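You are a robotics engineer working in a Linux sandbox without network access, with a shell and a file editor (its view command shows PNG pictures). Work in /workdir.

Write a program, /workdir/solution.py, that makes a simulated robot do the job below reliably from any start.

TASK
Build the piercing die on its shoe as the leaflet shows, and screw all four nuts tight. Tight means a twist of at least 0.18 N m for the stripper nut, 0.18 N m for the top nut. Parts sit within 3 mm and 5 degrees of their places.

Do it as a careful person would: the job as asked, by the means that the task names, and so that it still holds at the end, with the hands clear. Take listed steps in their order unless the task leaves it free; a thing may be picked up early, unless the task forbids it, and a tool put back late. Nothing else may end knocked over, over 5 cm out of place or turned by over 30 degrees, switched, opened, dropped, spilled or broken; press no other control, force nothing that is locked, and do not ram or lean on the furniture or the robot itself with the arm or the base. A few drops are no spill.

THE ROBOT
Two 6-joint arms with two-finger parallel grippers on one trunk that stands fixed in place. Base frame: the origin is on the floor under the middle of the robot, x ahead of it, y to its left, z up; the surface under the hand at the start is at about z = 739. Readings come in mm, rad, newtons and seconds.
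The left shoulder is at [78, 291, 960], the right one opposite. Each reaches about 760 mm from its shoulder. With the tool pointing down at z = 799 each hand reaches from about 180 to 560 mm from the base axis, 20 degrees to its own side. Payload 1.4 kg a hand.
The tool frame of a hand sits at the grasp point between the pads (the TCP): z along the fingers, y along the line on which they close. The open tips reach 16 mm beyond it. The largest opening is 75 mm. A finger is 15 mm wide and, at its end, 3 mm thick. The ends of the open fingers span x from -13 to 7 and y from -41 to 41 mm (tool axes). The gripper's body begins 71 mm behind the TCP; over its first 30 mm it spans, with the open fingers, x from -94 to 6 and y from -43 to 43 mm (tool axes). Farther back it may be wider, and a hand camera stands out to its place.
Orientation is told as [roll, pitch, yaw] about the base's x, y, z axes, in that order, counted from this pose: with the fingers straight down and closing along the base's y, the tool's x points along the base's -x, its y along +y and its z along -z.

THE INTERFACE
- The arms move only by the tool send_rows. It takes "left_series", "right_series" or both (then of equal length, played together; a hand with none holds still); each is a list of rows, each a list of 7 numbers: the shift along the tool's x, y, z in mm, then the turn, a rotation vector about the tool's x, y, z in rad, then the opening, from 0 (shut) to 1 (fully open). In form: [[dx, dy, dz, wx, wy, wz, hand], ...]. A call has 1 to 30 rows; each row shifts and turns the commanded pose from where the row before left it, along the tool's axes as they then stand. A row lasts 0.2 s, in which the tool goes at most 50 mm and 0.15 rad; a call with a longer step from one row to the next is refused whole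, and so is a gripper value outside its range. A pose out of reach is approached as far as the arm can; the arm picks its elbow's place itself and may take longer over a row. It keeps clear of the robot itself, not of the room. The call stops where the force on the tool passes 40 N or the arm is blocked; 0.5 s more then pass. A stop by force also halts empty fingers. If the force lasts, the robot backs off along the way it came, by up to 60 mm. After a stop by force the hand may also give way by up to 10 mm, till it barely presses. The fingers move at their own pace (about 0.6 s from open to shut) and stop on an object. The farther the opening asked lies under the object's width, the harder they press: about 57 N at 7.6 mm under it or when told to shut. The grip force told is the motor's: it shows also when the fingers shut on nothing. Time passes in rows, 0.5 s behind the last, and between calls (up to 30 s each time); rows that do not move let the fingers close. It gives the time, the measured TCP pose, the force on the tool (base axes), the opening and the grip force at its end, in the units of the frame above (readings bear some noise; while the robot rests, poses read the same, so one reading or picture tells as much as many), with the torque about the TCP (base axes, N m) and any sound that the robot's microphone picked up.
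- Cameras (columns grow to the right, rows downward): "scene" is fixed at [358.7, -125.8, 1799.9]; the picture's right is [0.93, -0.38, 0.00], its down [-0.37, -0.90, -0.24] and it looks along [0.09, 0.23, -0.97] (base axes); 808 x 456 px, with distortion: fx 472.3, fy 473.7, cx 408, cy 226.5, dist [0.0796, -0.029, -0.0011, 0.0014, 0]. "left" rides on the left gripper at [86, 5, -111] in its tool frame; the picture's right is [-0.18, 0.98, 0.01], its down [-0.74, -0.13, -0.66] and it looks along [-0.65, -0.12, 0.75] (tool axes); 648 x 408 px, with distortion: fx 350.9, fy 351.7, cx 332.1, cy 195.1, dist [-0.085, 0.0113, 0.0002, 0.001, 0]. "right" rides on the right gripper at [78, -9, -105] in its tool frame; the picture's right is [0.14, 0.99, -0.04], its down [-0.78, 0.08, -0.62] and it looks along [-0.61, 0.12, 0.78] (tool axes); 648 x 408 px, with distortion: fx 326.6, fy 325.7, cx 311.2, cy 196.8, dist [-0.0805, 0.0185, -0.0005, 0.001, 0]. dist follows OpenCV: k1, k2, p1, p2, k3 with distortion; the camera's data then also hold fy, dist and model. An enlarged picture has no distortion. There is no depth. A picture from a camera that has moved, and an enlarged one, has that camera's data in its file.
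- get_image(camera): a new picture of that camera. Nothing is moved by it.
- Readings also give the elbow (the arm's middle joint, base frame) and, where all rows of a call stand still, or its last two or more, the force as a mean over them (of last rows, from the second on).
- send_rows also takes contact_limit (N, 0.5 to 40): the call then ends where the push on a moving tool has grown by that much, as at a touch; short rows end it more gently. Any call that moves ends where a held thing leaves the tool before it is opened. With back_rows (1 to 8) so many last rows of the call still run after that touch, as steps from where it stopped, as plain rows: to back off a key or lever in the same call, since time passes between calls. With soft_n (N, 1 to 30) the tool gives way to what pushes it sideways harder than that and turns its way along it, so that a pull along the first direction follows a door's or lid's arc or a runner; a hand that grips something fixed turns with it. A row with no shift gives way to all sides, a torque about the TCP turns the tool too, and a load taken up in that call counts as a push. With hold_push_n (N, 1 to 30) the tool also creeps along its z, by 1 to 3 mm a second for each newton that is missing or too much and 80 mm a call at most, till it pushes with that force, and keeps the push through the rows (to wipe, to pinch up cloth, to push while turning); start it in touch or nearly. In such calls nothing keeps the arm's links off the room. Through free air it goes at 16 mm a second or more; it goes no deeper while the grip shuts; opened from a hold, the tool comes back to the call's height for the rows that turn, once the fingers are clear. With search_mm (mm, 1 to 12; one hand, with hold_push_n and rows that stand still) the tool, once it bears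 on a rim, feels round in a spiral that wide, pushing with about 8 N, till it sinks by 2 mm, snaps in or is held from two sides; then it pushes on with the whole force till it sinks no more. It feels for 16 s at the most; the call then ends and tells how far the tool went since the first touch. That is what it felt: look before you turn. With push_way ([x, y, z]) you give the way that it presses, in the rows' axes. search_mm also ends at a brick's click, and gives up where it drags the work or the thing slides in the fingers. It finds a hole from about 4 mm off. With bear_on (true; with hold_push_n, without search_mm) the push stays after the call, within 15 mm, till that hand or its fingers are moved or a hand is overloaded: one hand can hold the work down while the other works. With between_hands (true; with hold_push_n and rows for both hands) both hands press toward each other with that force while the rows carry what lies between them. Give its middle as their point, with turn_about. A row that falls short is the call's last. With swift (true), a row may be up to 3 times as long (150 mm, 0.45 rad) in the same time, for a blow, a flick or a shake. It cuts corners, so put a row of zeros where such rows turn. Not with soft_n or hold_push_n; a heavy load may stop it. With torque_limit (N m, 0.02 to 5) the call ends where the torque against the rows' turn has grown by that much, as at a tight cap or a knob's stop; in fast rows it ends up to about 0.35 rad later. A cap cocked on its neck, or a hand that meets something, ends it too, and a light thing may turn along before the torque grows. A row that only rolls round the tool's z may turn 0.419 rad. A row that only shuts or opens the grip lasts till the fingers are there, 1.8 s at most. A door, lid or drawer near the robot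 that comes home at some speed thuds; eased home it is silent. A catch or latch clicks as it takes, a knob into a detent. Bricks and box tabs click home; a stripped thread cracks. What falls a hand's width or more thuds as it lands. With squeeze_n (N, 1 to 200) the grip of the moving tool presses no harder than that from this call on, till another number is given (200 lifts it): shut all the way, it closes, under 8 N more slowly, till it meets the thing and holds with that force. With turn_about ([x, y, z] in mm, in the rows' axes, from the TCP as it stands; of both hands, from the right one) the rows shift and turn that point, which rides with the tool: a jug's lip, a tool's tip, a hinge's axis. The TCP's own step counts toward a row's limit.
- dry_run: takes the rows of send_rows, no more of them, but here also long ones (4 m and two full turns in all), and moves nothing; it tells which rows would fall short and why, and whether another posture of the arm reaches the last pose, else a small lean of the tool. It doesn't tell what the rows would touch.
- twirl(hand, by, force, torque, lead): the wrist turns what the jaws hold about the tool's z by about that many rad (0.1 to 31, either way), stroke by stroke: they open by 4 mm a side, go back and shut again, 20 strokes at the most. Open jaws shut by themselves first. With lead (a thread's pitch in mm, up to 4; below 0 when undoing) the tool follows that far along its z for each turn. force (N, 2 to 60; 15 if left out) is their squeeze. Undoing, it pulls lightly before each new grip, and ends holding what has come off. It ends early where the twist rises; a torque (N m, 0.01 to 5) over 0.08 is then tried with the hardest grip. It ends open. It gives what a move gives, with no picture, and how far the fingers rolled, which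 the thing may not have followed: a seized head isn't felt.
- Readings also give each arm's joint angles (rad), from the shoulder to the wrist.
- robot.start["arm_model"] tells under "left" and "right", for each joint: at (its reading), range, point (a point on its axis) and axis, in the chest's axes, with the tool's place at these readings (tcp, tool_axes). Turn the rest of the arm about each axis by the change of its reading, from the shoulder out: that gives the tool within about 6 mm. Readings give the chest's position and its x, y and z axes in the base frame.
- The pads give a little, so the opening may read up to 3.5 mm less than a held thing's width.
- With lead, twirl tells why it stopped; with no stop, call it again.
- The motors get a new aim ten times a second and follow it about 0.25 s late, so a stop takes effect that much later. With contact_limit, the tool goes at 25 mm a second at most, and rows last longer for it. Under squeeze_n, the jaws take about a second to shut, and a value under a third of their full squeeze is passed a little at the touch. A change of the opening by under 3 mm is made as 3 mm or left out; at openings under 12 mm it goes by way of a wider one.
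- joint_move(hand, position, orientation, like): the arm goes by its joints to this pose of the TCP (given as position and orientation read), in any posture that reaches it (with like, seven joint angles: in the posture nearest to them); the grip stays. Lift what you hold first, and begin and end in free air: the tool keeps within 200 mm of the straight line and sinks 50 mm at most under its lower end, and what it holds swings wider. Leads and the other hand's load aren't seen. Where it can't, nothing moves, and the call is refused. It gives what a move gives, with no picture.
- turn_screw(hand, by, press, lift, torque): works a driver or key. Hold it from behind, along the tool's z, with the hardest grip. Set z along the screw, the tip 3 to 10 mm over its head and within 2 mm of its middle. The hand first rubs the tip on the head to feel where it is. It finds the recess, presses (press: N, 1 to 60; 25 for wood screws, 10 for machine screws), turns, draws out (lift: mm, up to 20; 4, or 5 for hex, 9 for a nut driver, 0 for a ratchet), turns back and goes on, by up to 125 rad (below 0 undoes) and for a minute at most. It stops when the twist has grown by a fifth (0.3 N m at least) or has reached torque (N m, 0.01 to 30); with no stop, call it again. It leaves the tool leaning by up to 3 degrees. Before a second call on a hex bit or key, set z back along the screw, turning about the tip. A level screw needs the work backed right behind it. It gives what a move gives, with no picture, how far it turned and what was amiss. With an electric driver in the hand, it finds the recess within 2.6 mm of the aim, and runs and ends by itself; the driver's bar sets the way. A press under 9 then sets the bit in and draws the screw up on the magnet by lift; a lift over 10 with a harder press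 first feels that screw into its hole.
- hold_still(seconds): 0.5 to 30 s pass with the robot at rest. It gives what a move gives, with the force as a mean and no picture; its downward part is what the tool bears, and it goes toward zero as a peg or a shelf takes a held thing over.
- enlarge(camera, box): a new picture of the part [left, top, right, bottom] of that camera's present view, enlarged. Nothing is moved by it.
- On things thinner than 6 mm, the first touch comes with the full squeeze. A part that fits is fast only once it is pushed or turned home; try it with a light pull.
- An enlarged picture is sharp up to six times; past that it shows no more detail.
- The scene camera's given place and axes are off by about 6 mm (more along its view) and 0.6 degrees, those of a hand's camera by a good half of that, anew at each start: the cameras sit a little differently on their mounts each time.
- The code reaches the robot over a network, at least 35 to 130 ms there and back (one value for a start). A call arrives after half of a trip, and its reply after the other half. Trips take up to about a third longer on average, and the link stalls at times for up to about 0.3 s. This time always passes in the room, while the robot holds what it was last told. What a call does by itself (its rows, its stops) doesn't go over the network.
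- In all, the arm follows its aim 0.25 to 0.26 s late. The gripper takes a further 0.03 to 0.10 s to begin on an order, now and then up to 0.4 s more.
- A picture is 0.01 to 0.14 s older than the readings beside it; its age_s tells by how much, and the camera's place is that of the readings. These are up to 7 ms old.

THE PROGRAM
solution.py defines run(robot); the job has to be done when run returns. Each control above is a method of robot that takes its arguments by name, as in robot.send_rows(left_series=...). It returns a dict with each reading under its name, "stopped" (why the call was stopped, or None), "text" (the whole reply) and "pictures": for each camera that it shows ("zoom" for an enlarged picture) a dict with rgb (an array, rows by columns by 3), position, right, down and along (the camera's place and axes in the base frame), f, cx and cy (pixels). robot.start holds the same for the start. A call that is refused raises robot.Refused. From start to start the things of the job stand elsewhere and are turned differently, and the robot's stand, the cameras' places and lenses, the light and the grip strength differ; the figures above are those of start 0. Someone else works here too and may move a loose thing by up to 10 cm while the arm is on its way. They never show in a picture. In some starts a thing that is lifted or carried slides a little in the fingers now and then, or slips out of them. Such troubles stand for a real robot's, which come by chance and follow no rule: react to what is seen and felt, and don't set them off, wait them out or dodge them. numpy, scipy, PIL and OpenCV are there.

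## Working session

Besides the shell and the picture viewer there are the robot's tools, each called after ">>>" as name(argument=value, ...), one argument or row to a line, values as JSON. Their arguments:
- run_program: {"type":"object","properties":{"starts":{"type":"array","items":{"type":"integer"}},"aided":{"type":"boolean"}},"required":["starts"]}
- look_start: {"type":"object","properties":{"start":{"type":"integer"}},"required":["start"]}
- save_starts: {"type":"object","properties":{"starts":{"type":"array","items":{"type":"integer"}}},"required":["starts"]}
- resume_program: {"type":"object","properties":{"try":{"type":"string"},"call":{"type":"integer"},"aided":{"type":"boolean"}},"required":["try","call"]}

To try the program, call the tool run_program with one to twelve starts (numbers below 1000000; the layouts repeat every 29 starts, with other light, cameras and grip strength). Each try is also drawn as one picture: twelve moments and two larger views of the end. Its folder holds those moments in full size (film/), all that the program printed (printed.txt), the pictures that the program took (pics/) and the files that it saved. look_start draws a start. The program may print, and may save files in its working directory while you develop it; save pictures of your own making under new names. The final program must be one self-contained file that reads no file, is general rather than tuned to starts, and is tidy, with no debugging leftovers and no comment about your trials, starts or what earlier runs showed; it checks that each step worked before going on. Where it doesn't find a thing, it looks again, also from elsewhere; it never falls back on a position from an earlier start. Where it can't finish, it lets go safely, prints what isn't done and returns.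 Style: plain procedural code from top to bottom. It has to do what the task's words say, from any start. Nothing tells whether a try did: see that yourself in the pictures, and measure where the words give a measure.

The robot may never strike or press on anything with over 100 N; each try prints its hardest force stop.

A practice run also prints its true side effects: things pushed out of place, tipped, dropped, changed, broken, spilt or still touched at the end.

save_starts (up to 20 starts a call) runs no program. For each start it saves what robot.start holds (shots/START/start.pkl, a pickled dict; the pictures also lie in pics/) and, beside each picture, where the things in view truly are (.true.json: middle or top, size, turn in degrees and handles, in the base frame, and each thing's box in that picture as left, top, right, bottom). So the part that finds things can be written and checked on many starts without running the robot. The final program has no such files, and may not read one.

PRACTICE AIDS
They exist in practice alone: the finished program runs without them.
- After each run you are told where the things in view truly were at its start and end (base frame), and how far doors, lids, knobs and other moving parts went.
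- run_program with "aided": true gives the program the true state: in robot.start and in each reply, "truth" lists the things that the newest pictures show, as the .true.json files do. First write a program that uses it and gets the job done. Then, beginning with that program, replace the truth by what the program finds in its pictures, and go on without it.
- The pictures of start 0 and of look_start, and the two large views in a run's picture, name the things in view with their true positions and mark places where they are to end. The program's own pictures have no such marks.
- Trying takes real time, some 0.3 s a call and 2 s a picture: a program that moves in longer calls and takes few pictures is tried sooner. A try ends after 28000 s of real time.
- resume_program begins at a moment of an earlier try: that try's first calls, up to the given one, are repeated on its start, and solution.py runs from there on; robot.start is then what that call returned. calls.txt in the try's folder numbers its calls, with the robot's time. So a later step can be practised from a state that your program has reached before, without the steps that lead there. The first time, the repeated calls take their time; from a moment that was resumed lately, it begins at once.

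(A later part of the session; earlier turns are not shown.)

```bash
cd /workdir && python3 dev/sh.py 4 038_start8 281 282 288 290 292 294 296 298; for s in 6 9; do echo == $s; awk '/FIT headed punch/{f=1} /FIT backing/{f=0} f' runs/038_start$s/log.txt | grep -E "GRIP|gripped|  miss|WORK|RAISE|height|SEEK|TRUTH" | cut -c1-150 | head -34; done; grep -h "gripped.*headed" runs/038*/log.txt
```

```text
== 6
[449 675] GRIP headed punch(567,-215,7.6 y91 l0) right cost 2.98 take (564,-216,806 y11 t20) give (446,16,834 y49 t20)
[460 692]   gripped 10.8 of 12.12 headed punch(566,-213,6.1 y91 l0)
[468 701]   miss [ -0.2  -1.  -56.6   0.1   0.1  -0.1] axis [  0.4  -0.3 -57.7] push 0.0 ERR [-0.2 -1.3  1.1] tilt 2
[472 705]   miss [  0.3   0.6 -42.3  -0.2  -0.1   0.1] axis [ -0.1   0.1 -41.5] push -0.45 ERR [-0.4 -1.1  0.7] tilt 2
[480 716]   miss [ 0.8  0.7 -1.9 -0.4  0.   0.1] axis [ 0.2 -0.1 -0.7] push 13.86 ERR [-0.8 -1.5  1.3] tilt 1
[480 716]   WORK True 15
[492 734]    height 1.18 306 ERR [-0.4 -0.6  0.1] tilt 0
[492 734] GRIP headed punch(566,-168,7.6 y91 l0) right cost 2.99 take (563,-168,806 y11 t20) give (445,-6,834 y39 t20)
[501 743]   gripped 10.8 of 12.12 headed punch(567,-168,7.8 y91 l0)
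[509 751]   miss [ -1.8  -1.  -58.5  -0.1   0.4  -0.3] axis [ -0.4   0.4 -60.8] push 0.0 ERR [-0.5 -1.3  0.9] tilt 1
[512 754]   miss [ -3.8  -3.6 -47.7   0.1  -1.4  -0.4] axis [ -1.9  -1.8 -50.7] push 6.33 ERR [1.3 1.3 1.1] tilt 11
[516 758]   miss [ -6.6  -5.4 -41.7  -0.9   0.3  -0.3] axis [ -4.7  -3.6 -44.7] push 6.04 ERR [ 7.5  6.5 -3.8] tilt 29
[520 762]   miss [ 12.9   8.7 -37.4   1.5  -3.5  -0. ] axis [ 11.1   7.  -34.2] push 0.35 ERR [ 5.5  5.1 -3.2] tilt 33
[520 762]   WORK False 14
[528 769]   miss [ -0.7  -2.8 -55.7   0.2  -0.2  -0.6] axis [  1.1  -1.2 -57. ] push 0.0 ERR [-2.5 -2.3  1.2] tilt 7
[532 773]   miss [  0.5   0.7 -42.7   1.2  -0.8  -0.3] axis [ -0.1   0.1 -42.2] push 2.87 ERR [-2.7 -2.3  0.1] tilt 7
[535 776]   miss [ -5.9  -2.3 -42.2   0.3   2.5  -0.3] axis [ -3.3   0.1 -44.1] push 13.93 ERR [-2.8 -0.7 -0.8] tilt 12
[539 780]   miss [  1.3   1.4 -43.5   2.1  -2.7  -0.6] axis [ -0.1   0.1 -42.5] push 3.65 ERR [-4.6 -3.5  1. ] tilt 10
[542 782]   miss [ -5.   -1.2 -43.1   2.1   1.2  -0.2] axis [ -2.4   1.1 -45. ] push 12.32 ERR [-4.4 -1.9 -0.9] tilt 15
[546 787]   miss [  2.5  -2.  -47.2   2.3  -5.2  -1.3] axis [  2.2  -2.3 -47. ] push 4.05 ERR [-1.5 -1.1  0.5] tilt 23
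[550 791]   miss [  6.5   0.7 -43.9   2.6  -6.3  -1.2] axis [  3.9  -1.7 -42. ] push 3.2 ERR [ 1.4  2.1 -0.9] tilt 34
[554 796]   miss [  3.9   1.5 -41.4   1.7  -4.1  -1.1] axis [  1.2  -0.9 -39.7] push 2.61 ERR [ 2.1  2.9 -2.2] tilt 39
[562 808]   miss [-15.4 -12.2  -4.9  -1.6   1.3  -0.8] axis [-12.7  -9.7  -6.3] push 9.33 ERR [ 15.2 -11.9   7.4] tilt 2
[566 812]   miss [-2.8 -2.5 -6.9  0.1 -2.2 -0.9] axis [-0.1  0.  -8.5] push 5.42 ERR [  9.7   6.9 -20.7] tilt 89
[569 815]   miss [-11.2  -9.4  -8.4  -1.1   1.8  -0.8] axis [-8.4 -6.8 -9.8] push 8.05 ERR [  9.6   9.4 -18.1] tilt 86
[573 820]   miss [ -0.7   0.4 -12.    2.   -3.2  -0.8] axis [ -0.5   0.6 -12.1] push 5.57 ERR [  7.2   7.  -16.7] tilt 91
[576 822]   miss [ -9.4  -5.5 -10.6   0.4   0.5  -0.7] axis [ -6.7  -3.  -12.1] push 8.15 ERR [  7.3   7.3 -16.9] tilt 88
[580 827]   miss [  4.8   4.5 -12.3   2.1  -3.3  -0.7] axis [  2.1   2.  -10.6] push 4.43 ERR [  5.    5.9 -16.3] tilt 91
[583 829]   miss [ -6.7  -2.7 -11.4   0.1   1.6  -0.6] axis [ -4.   -0.2 -12.9] push 8.32 ERR [  7.2   6.3 -16.2] tilt 88
[587 834]   miss [  3.3   4.4 -11.3   0.2  -1.3  -0.9] axis [ 0.6  1.9 -9.6] push 5.13 ERR [  4.    5.2 -17.4] tilt 90
[590 836]   miss [ -4.4  -1.8 -11.1  -1.2   0.8  -1.1] axis [ -1.7   0.7 -12.6] push 8.35 ERR [  4.2   4.8 -16.5] tilt 88
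[593 840]   miss [  8.2   7.5 -13.2   1.6  -3.   -0.6] axis [  5.6   5.1 -11.4] push 4.62 ERR [  2.3   2.6 -16.5] tilt 92
[593 840]   WORK False 68
[601 847]   miss [ -1.8  -2.5 -55.2  -0.    0.6   0.1] axis [  0.4  -0.5 -56.4] push 0.0 ERR [  3.3   3.1 -15.3] tilt 88
== 9
[471 637] GRIP headed punch(506,-239,8.6 y102 l0) right cost 2.13 take (506,-240,811 y-88 t0) give (417,2,843 y152 t0)
[480 650]   gripped 12.5 of 13.76 headed punch(511,-233,6.9 y102 l0)
[489 663]   miss [ -1.2  -2.  -64.9  -0.1   0.5  -0.6] axis [ -1.   -2.1 -64.3] push 0.0 ERR [ 1.2 -0.1  2.3] tilt 1
[492 665]   miss [  0.1   2.5 -57.    0.4  -0.1  -0.8] axis [  0.8   2.1 -55. ] push 10.75 ERR [ 2.3 -0.5  2.3] tilt 2
[495 668]   miss [  2.    1.4 -55.7   0.1  -1.3  -0.3] axis [  0.9   1.8 -58.7] push 10.9 ERR [ 1.  -0.5  1.1] tilt 3
[498 670]   miss [ -0.1   0.7 -54.6   0.4   0.4  -0.7] axis [  0.2   0.5 -53.7] push 8.55 ERR [ 1.3 -0.6 -0.1] tilt 3
[501 672]   miss [ -0.7  -1.5 -54.6   0.1  -0.7  -0.5] axis [ -0.7  -1.5 -54.5] push 8.17 ERR [ 1.3 -0.5 -0.1] tilt 4
[504 675]   miss [  2.6   2.  -54.8  -0.2  -1.1  -0.6] axis [  1.3   2.6 -58.3] push 9.81 ERR [ 1.4 -0.4  0.1] tilt 4
[507 677]   miss [ -0.6  -0.6 -54.2   0.7  -0.3  -0.6] axis [ -0.4  -0.8 -53.5] push 6.77 ERR [ 2.1 -1.1 -0.5] tilt 5
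[510 679]   miss [ -0.6   0.3 -54.1   0.4   1.   -0.4] axis [ -0.    0.1 -52.4] push 7.29 ERR [ 2.4 -1.4 -0.6] tilt 6
[513 682]   miss [ -0.5   0.7 -54.   -0.8  -0.1  -0.6] axis [  0.2   0.5 -52.3] push 8.52 ERR [ 2.8 -1.4 -0.7] tilt 8
[516 684]   miss [ -0.8  -0.5 -54.    0.2  -1.1  -0.8] axis [ -0.3  -0.7 -52.8] push 6.95 ERR [ 3.6 -1.6 -0.7] tilt 9
[519 686]   miss [ -0.7   0.4 -54.2  -1.7  -0.1  -0.6] axis [ -0.    0.1 -52.3] push 8.61 ERR [ 5.2 -0.6 -0.5] tilt 11
[522 689]   miss [ -0.5   0.3 -53.7  -0.7   1.1  -0.5] axis [ -0.    0.  -52.5] push 7.75 ERR [ 6.2 -2.  -1. ] tilt 13
[526 692]   miss [ -0.6  -0.  -53.2   0.2  -2.5  -0.5] axis [ -0.1  -0.2 -52. ] push 8.85 ERR [ 6.1 -4.1 -1.6] tilt 16
[529 695]   miss [  7.    2.8 -52.7   0.6  -4.2  -0.4] axis [  5.5   3.3 -56.4] push 7.07 ERR [ 6.6 -3.8 -1.2] tilt 19
[529 695]   WORK False 43
[537 702]   miss [ -2.7  -0.4 -66.9  -0.2   0.5   0.2] axis [ -2.2  -0.6 -62.9] push 0.0 ERR [ 0.3 -0.7  1.3] tilt 1
[541 705]   miss [ -0.8   0.7 -48.2   0.2   1.2   0.1] axis [ -0.4   0.4 -44.2] push 0.34 ERR [0.1 0.4 1.5] tilt 1
[549 716]   miss [-2.   1.1 -1.5  1.   2.  -0.1] axis [-1.6  0.9  2.5] push 9.24 ERR [ 0.8 -0.6  0.9] tilt 1
[549 716]   WORK True 15
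[560 732]    height 2.18 370 ERR [-0.  -0.6  1. ] tilt 0
[560 732] GRIP headed punch(517,-292,8.6 y102 l0) right cost 2.09 take (517,-293,811 y-98 t0) give (395,1,842 y-68 t0)
[572 748]   gripped 12.5 of 13.76 headed punch(523,-286,6.7 y102 l0)
[580 757]   miss [ -2.    0.6 -65.3   0.2   0.6  -0. ] axis [ -1.4  -0.6 -68.4] push 0.0 ERR [0.4 0.3 0.7] tilt 1
[584 761]   miss [ -0.1  -0.5 -47.4  -0.5   0.2   0.1] axis [ -0.3  -0.2 -46.5] push 0.6 ERR [-0.1  0.8  0.8] tilt 1
[592 772]   miss [ 0.9 -1.6  1.1 -1.3 -0.4  0. ] axis [ 0.3 -0.4  4.8] push 9.24 ERR [-1.5  1.3  0.3] tilt 1
[592 772]   WORK True 15
[602 786]    height 2.3 390 ERR [-0.5  0.6  1.2] tilt 0
[454 631]   gripped 11.5 of 12.79 headed punch(645,-113,8.4 y121 l0)
[508 690]   gripped 11.5 of 12.79 headed punch(669,-154,6.2 y121 l0)
[449 685]   gripped 11.5 of 13.1 headed punch(539,-182,6.1 y89 l0)
[487 734]   gripped 11.9 of 13.1 headed punch(539,-131,6.1 y89 l0)
[460 621]   gripped 12.4 of 13.74 headed punch(622,-300,6.3 y99 l0)
[503 673]   gripped 12.4 of 13.74 headed punch(634,-354,7.3 y99 l0)
[647 916]   gripped 12.5 of 13.87 headed punch(544,-290,9.8 y84 l0)
[687 965]   gripped 12.2 of 13.87 headed punch(551,-238,10.1 y84 l0)
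[450 619]   gripped 11.5 of 12.78 headed punch(487,-265,6.4 y105 l0)
[488 665]   gripped 11.5 of 12.78 headed punch(475,-221,6.2 y105 l0)
[424 584]   gripped 11.9 of 13.26 headed punch(471,-266,7.7 y102 l0)
[466 639]   gripped 11.9 of 13.26 headed punch(458,-217,8.0 y102 l0)
[403 564]   gripped 10.8 of 12.08 headed punch(482,-81,4.5 y100 l0)
[438 608]   gripped 10.8 of 12.08 headed punch(475,-36,5.4 y100 l0)
[499 709]   gripped 12.2 of 13.64 headed punch(466,-326,9.1 y93 l0)
[538 764]   gripped 12.3 of 13.64 headed punch(466,-382,9.0 y93 l0)
[460 692]   gripped 10.8 of 12.12 headed punch(566,-213,6.1 y91 l0)
[501 743]   gripped 10.8 of 12.12 headed punch(567,-168,7.8 y91 l0)
[420 607]   gripped 10.8 of 12.39 headed punch(515,-135,8.3 y119 l0)
[480 650]   gripped 12.5 of 13.76 headed punch(511,-233,6.9 y102 l0)
[572 748]   gripped 12.5 of 13.76 headed punch(523,-286,6.7 y102 l0)
```

View /workdir/tmp/a.png

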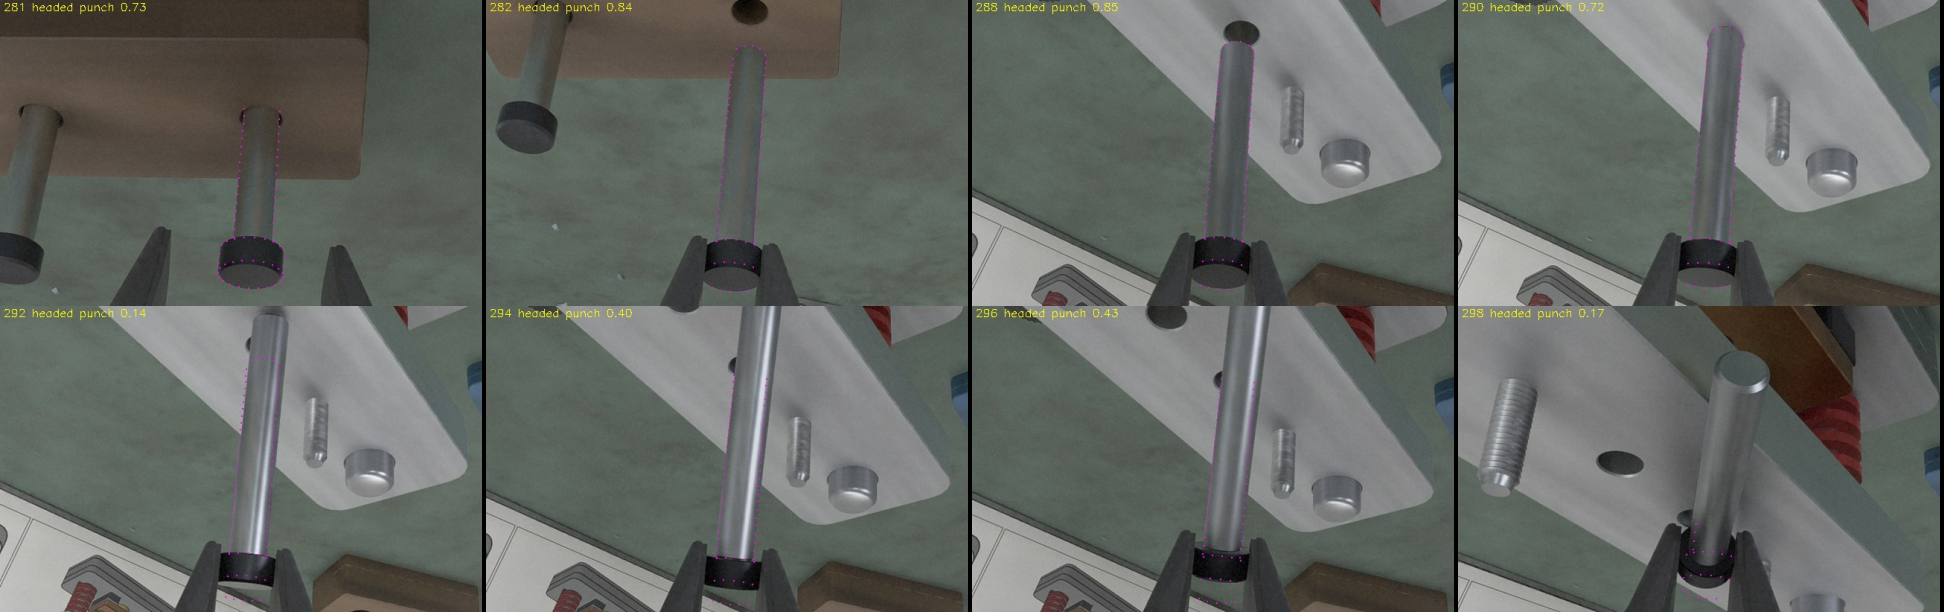

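```bash
cd /workdir && awk -F'[][ ]' '$2>=498 && $2<=521' runs/038_start6/log.txt | awk '/fit \[/{if($1!=p)print;p=$1;next}1' | cut -c1-150; python3 dev/sh.py 4 038_start6 c500 c503 c509 c512; cp tmp/a.png tmp/b.png; python3 dev/sh.py 4 038_start9 c489 c492 c501 c516; python3 -c "
from PIL import Image
a,b=Image.open('tmp/b.png'),Image.open('tmp/a.png');c=Image.new('RGB',(max(a.width,b.width),a.height+b.height));c.paste(a,(0,0));c.paste(b,(0,a.height));c.save('tmp/a.png')"
```

```text
[498 740]    steer 1 [-0.2  0.9  0.5  0.1 -0.   0.1]
[499 740]    fit [311] headed punch share 0.73 88 d [-0.51 -0.65 -0.32  0.    0.    0.  ]
[500 742]    steer 1 [-0.2 -0.4 -0.3  0.1 -0.1  0.1]
[501 743]   gripped 10.8 of 12.12 headed punch(567,-168,7.8 y91 l0)
[503 745]    fit [312] headed punch share 0.84 95 d [ 1.47  1.05 -0.17  0.43 -1.47  0.  ]
[504 749]    travel right (445,-6,899 y39 t19) miss [-1.  -0.2 -1.5 -0.2  0.3 -0.2]
[505 749]    fit [313] punch plate share 0.81 282 d [ 1.99 -1.4   0.16  0.15 -0.03 -0.24]
[506 749]    fit [316] headed punch share 0.72 95 d [ 0.45 -0.21 -0.07  0.05 -0.12  0.  ]
[508 751]    fit [317] punch plate share 0.82 279 d [-0.38 -0.08 -0.5   0.07  0.07 -0.04]
[509 751]    fit [318] headed punch share 0.73 95 d [-0.28  0.18  0.11 -0.07  0.01 -0.  ]
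[509 751]   miss [ -1.8  -1.  -58.5  -0.1   0.4  -0.3] axis [ -0.4   0.4 -60.8] push 0.0 ERR [-0.5 -1.3  0.9] tilt 1
[511 754]    fit [319] punch plate share 0.78 282 d [-0.9  -0.56 -0.72 -0.08  0.16 -0.03]
[512 754]    fit [320] headed punch share 0.48 96 d [-3.26 -1.58  1.18 -1.22  2.91  0.01]
[512 754]   miss [ -3.8  -3.6 -47.7   0.1  -1.4  -0.4] axis [ -1.9  -1.8 -50.7] push 6.33 ERR [1.3 1.3 1.1] tilt 11
[515 758]    fit [321] punch plate share 0.77 279 d [-0.42 -0.27  0.28 -0.09  0.05 -0.05]
[516 758]    fit [322] headed punch share 0.24 81 d [-0.69 -0.54 -1.84 -0.02 -0.32 -0.01]
[516 758]   miss [ -6.6  -5.4 -41.7  -0.9   0.3  -0.3] axis [ -4.7  -3.6 -44.7] push 6.04 ERR [ 7.5  6.5 -3.8] tilt 29
[519 762]    fit [323] punch plate share 0.8 264 d [ 0.65  0.92  0.67 -0.03  0.02  0.36]
[520 762]    fit [324] headed punch share 0.44 79 d [-1.25 -0.47  0.06 -0.04  0.82 -0.02]
[520 762]   miss [ 12.9   8.7 -37.4   1.5  -3.5  -0. ] axis [ 11.1   7.  -34.2] push 0.35 ERR [ 5.5  5.1 -3.2] tilt 33
[520 762]   WORK False 14Traceback (most recent call last):
  File "/workdir/dev/sh.py", line 10, in <module>
    if a[0]=='c': fs=[pics_of(d)[int(a[1:])][:-4]+'png']
                      ~~~~~~~~~~^^^^^^^^^^^^
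KeyError: 500
```

View /workdir/tmp/a.png

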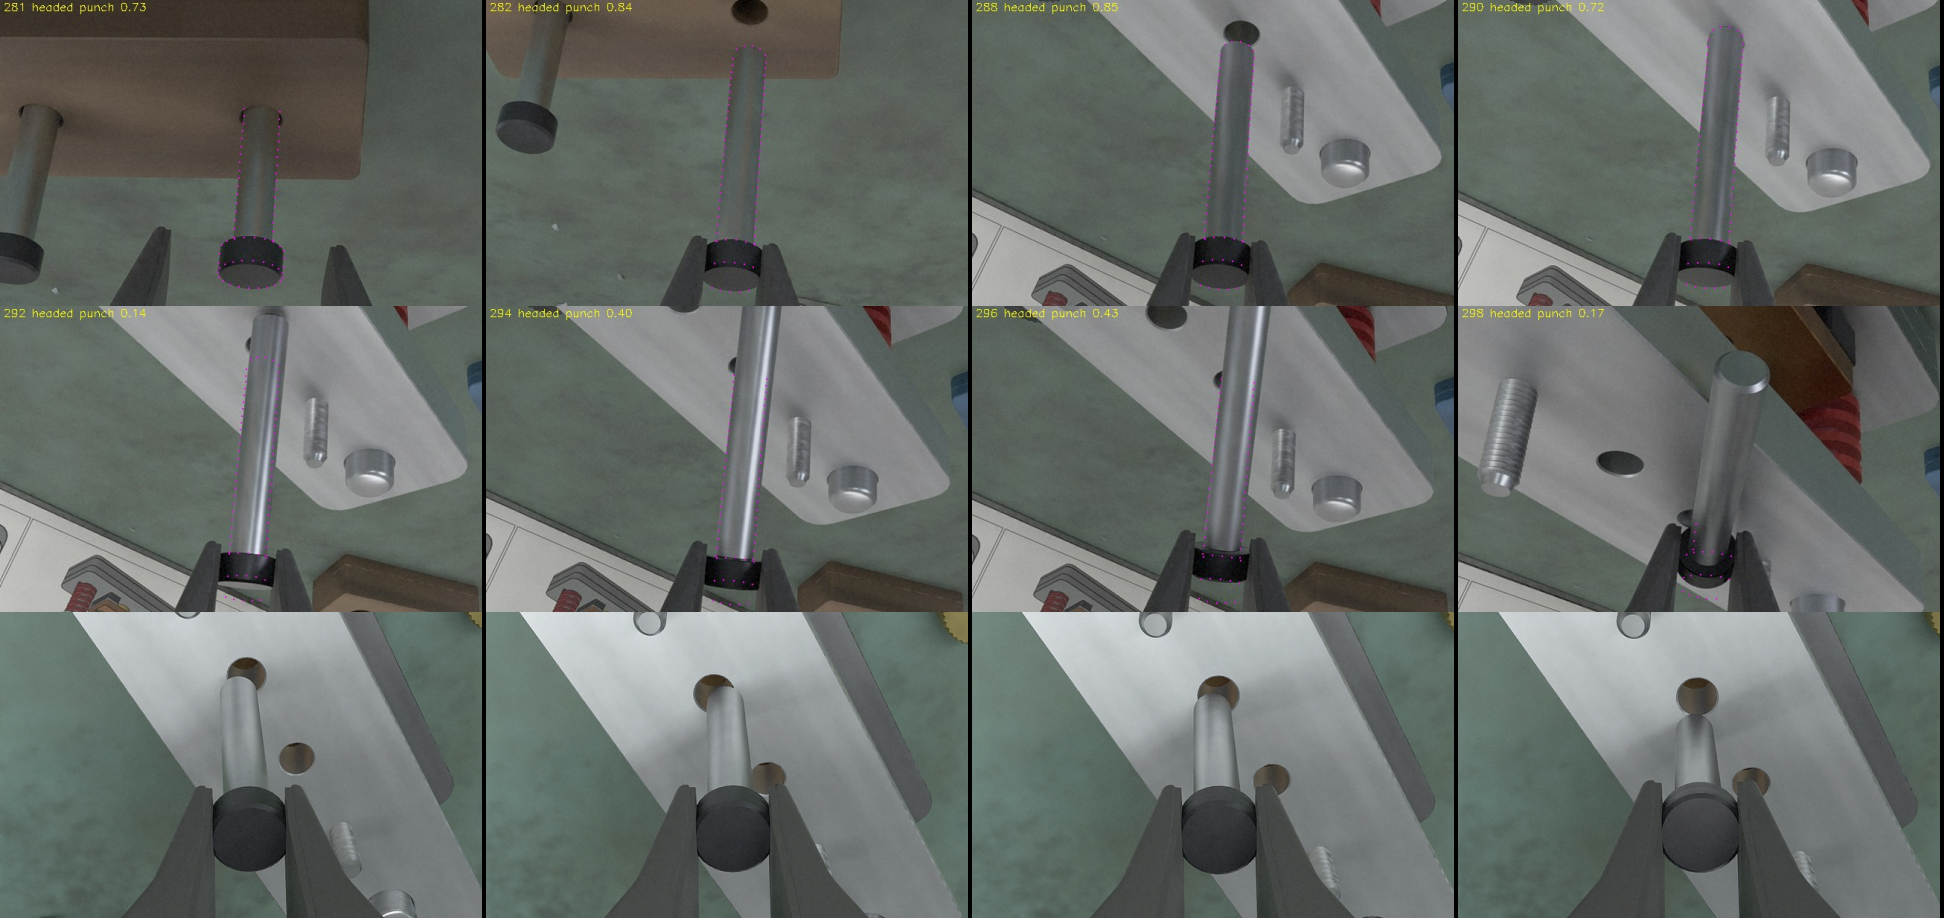

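```bash
cd /workdir && awk -F'[][ ]' '$2>=489 && $2<=516' runs/038_start9/log.txt | grep "fit.*headed" | cut -c1-150; python3 dev/sh.py 4 038_start6 311 318 320 322; cp tmp/a.png tmp/b.png; python3 dev/sh.py 4 038_start9 $(awk -F'[][ ]' '$2==489||$2==492||$2==501||$2==516' runs/038_start9/log.txt | grep "fit.*headed" | sed 's/.*fit \[\([0-9]*\).*/\1/'); python3 -c "
from PIL import Image
a,b=Image.open('tmp/b.png'),Image.open('tmp/a.png');c=Image.new('RGB',(max(a.width,b.width),a.height+b.height));c.paste(a,(0,0));c.paste(b,(0,a.height));c.save('tmp/a.png')"
```

```text
[489 663]    fit [324] headed punch share 0.84 89 d [-0.6  -1.02  0.51 -0.17  0.3   0.  ]
[492 665]    fit [326] headed punch share 0.67 90 d [-0.72 -0.08  0.17 -0.04  0.83 -0.01]
[495 668]    fit [328] headed punch share 0.7 90 d [-0.46 -0.09  0.72  0.12  0.89 -0.01]
[498 670]    fit [330] headed punch share 0.67 89 d [ 1.66 -0.38  0.74 -0.41 -1.54  0.01]
[501 672]    fit [332] headed punch share 0.67 91 d [-0.79  0.34  0.93  0.23  1.23 -0.01]
[504 675]    fit [334] headed punch share 0.68 88 d [-0.48  0.04  0.82  0.43  0.86 -0.01]
[507 677]    fit [336] headed punch share 0.57 91 d [ 1.44 -0.86  0.56 -0.92 -1.04  0.03]
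[510 679]    fit [338] headed punch share 0.46 89 d [ 0.96  0.08  0.57  0.24 -1.19  0.  ]
[513 682]    fit [340] headed punch share 0.5 89 d [-1.05  1.02 -0.18  1.26  1.36  0.02]
[516 684]    fit [342] headed punch share 0.45 90 d [-0.97 -0.32  0.2  -0.94  0.88  0.02]
```

View /workdir/tmp/a.png

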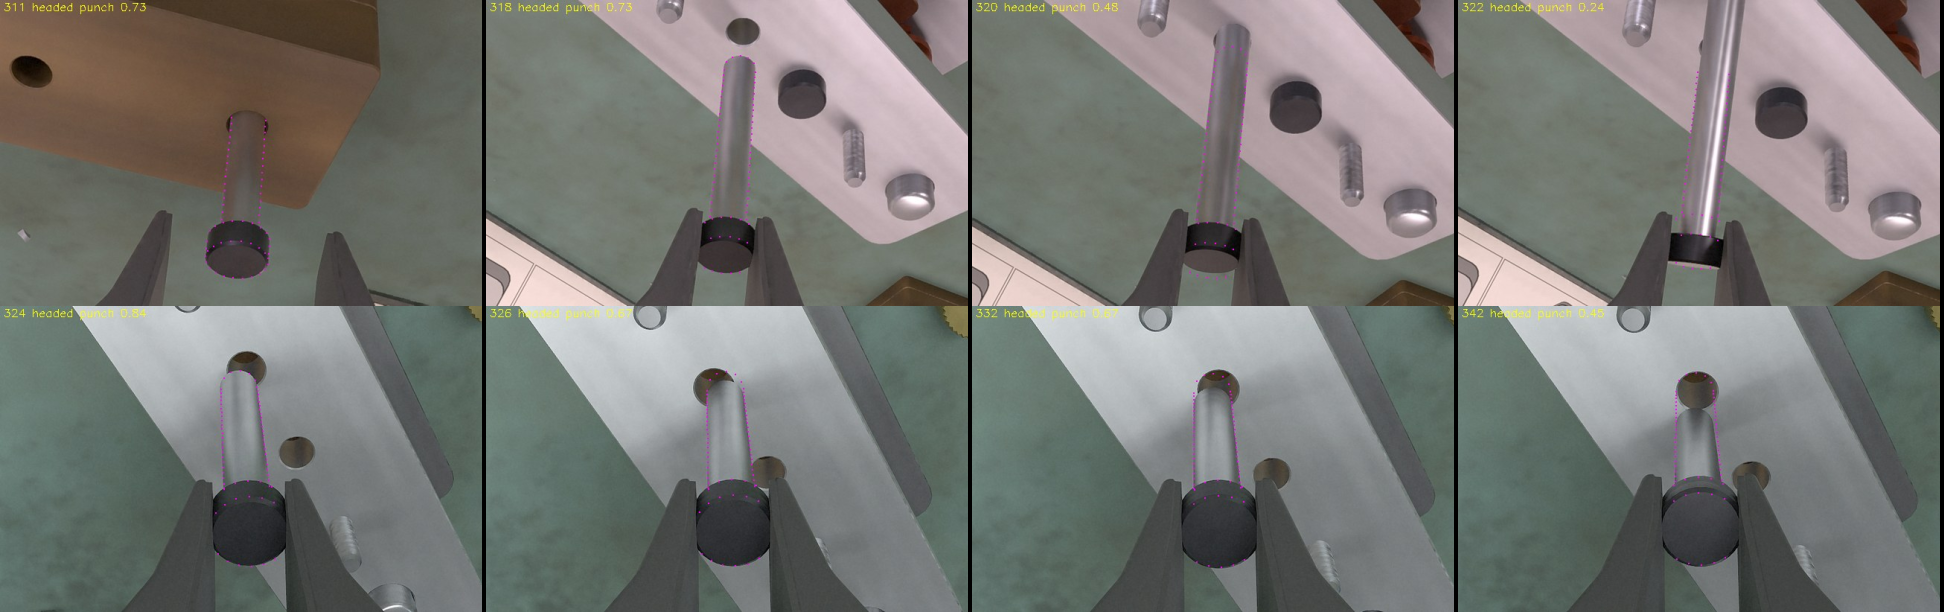

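```bash
cd /workdir && for f in runs/03[0-8]*/log.txt; do awk -v f=$f '/GRIP/{g=$4" "$5;c=$1} /gripped/{t=$2} /left the tool/{print f,g,"gripped",t,"slip",$1,$2}' $f; done | cut -c1-150; sed -n 84,158p src/50_calib.py; grep -n "\.tool\b\|\.opening" src/*.py dev/hooks.py | grep -v "arm.opening\|grasp.opening" | cut -c1-160
```

```text
runs/030_start17/log.txt  gripped  slip [104 128]
runs/030_start17/log.txt  gripped  slip [229 269]
runs/030_start3/log.txt  gripped  slip [104 128]
runs/032_start1/log.txt strip guide(447,6,20.1 gripped 1483] slip [1285 1513]
runs/032_start12/log.txt strip guide(387,77,-0.5 gripped 847] slip [841 869]
runs/032_start3/log.txt die button(644,-81,-0.1 gripped 204] slip [228 292]
runs/032_start3/log.txt strip guide(370,61,-0.3 gripped 385] slip [323 411]
runs/032_start3/log.txt strip guide(317,250,-0.7 gripped 422] slip [357 453]
runs/033_start1/log.txt die button(515,-281,0.0 gripped 230] slip [253 339]
runs/033_start17/log.txt die button(345,119,-0.0 gripped 174] slip [117 178]
runs/033_start5/log.txt stripper nut(369,-93,-0.0 gripped 831] slip [613 833]
runs/034_start17/log.txt die button(345,119,-0.0 gripped 172] slip [13 176]
runs/036_start15/log.txt die spring(469,-109,-0.0 gripped 470] slip [431 621]
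runs/036_start15/log.txt die spring(702,-326,12.8 gripped 684] slip [463 688]
runs/036_start2/log.txt strip guide(410,165,-0.0 gripped 302] slip [187 307]
runs/038_start16/log.txt strip guide(319,-106,-0.0 gripped 219] slip [129 223]
runs/038_start16/log.txt punch plate(320,98,0.6 gripped 557] slip [406 562]
runs/038_start3/log.txt strip guide(368,60,0.0 gripped 282] slip [165 286]
            arm.offset = arm.offset + step[first:first + 6]
            arm.mount_error = arm.mount_error + step[first + 6:first + 12]
            arm.mount = stepped(arm.told_mount, arm.mount_error)
            arm.aim, arm.pose = true_pose(arm, aim), true_pose(arm, arm.reading)
        shoe.pose = stepped(shoe.pose, np.r_[step[24:27], 0, 0, step[27]])
        world.table, world.scale = shoe.pose[2, 3], world.scale + step[28]


def finger_edges(opening):
    """Points on the outline that the camera sees of the fingers, and its directions."""
    points, ways = [], []
    for side in (1, -1):
        back = [(FINGER_BACK, side * (opening / 2 + thick), z) for z, _, thick in FINGER[:4]]
        front = [(x, side * (opening / 2), z) for z, x, _ in FINGER[:4]]
        for line in (np.array(back), np.array(front)):
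            for start, end in zip(line, line[1:]):
                points += list(np.linspace(start, end, 14)[1:-1])
                ways += [unit(end - start)] * 12
    return np.array(points), np.array(ways)


def sight_fingers(arm, views):
    """Finds the fingers' outline in views with different backgrounds."""
    for view in views:
        view.pose = inverse(view.tool) @ view.pose
    fits = [fit_edges(views, lambda view, pose: finger_edges(view.opening), frame([0, y, z]), [3, 3, 3, .002, .002, .002], (3, 1.5, .8), frame(), frame())
            for y in (-2, 2) for z in (-3, 3)]
    found = max(fits, key=lambda fit: fit.share)
    if found.share > .35:
        arm.fingers = Record(place=carry(inverse(arm.mount), found.pose[:3, 3]), trust=np.linalg.inv(20 * found.covariance[:3, :3] + .1 * np.eye(3)))
    return found


def sight_shoe(arm, first):
    """Measures the shoe from where the hand is and adds that to the calibration."""
    shoe = world.shoe
    view = look(arm, box_corners(shoe, 70 if first else 25))
    if first:
        start = search_picture(view, shoe, 80, np.linspace(-.16, .16, 9), (.9, .95, 1, 1.05, 1.1), 2.)
    else:
        start = search_picture(view, shoe, 25, (-.04, 0, .04), (.97, 1, 1.03), 1.5)
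    found = fit_thing([view], shoe, [40, 40, 40, .15, .15, .15], (6, 3, 1.5, .8), start)
    if found.share > .45 and found.count > 150:
        seen = inverse(arm.pose @ arm.mount) @ found.pose
        world.sightings.append((arm.hand, joints_of(arm.hand, arm.reading), frame(seen[:3, 3] / world.scale, seen[:3, :3])))
        solve_calibration()
        grey = np.median(colours_of(view, new_thing('shoe', found.pose)), 0) + 1
        arm.greys.append(grey / grey.mean())


def calibrate(arm):
    """Looks at the shoe from many sides, to learn where the hand and its camera truly are; tells whether that worked."""
    stations = [(0, .1, 190), (-.6, -.15, 150), (-1.2, .3, 140), (-1.7, -.1, 180), (-1.6, .15, 130), (-.7, .45, 150),
                (0, -.2, 130), (.1, .5, 130), (.7, .05, 200), (1.2, .4, 150), (1.7, .1, 130), (1.3, -.2, 160), (.5, .2, 130)]
    count = lambda: sum(hand == arm.hand for hand, _, _ in world.sightings)
    for turn, tilt, height in stations:
        middle = carry(world.shoe.pose, [0, 0, 22])
        goal = within_reach(arm, viewpoint(arm, middle, bearing(arm, middle) + turn, tilt, height))
        balls = body_points(arm)
        goal = within_reach(arm, shifted(goal, max(0, world.table + 138 - min(carry(goal, balls[:, :3])[:, 2] - balls[:, 3])) * UP))
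        if clearance(goal[None], balls, [])[0] > 20:
            with suppress(Unfinished):
                travel(arm, goal)
                sight_shoe(arm, count() < 2)
    views = []
    away = np.sign(420 - arm.pose[0, 3])
    for opening, shift in ((FULL_OPENING, 0), (45, 30), (FULL_OPENING, 30)):
        arm.grip = opening
        glide(arm, within_reach(arm, shifted(arm.aim, [away * shift, 0, 0])), rest=4)
        views.append(look(arm, carry(arm.pose, finger_edges(opening + 10)[0] + [0, 0, 6])))
    sight_fingers(arm, views)
    solve_calibration()
    park(arm)
    return count() > 5

src/40_vision.py:170:    blinds = [] if view.tool is None else [(view.tool, hand_hulls(view.opening))]
src/40_vision.py:180:        ends = points if pose is view.tool else points + 3 * unit(eye - points)     # a thing is not hidden by what it stands on
src/50_calib.py:108:        view.pose = inverse(view.tool) @ view.pose
src/50_calib.py:109:    fits = [fit_edges(views, lambda view, pose: finger_edges(view.opening), frame([0, y, z]), [3, 3, 3, .002, .002, .002], (3, 1.5, .8), fra
dev/hooks.py:56:    ids=[snap(v,edge_pixels(v,f.pose,*finger_edges(v.opening))[0],'fingers') for v in views]
```

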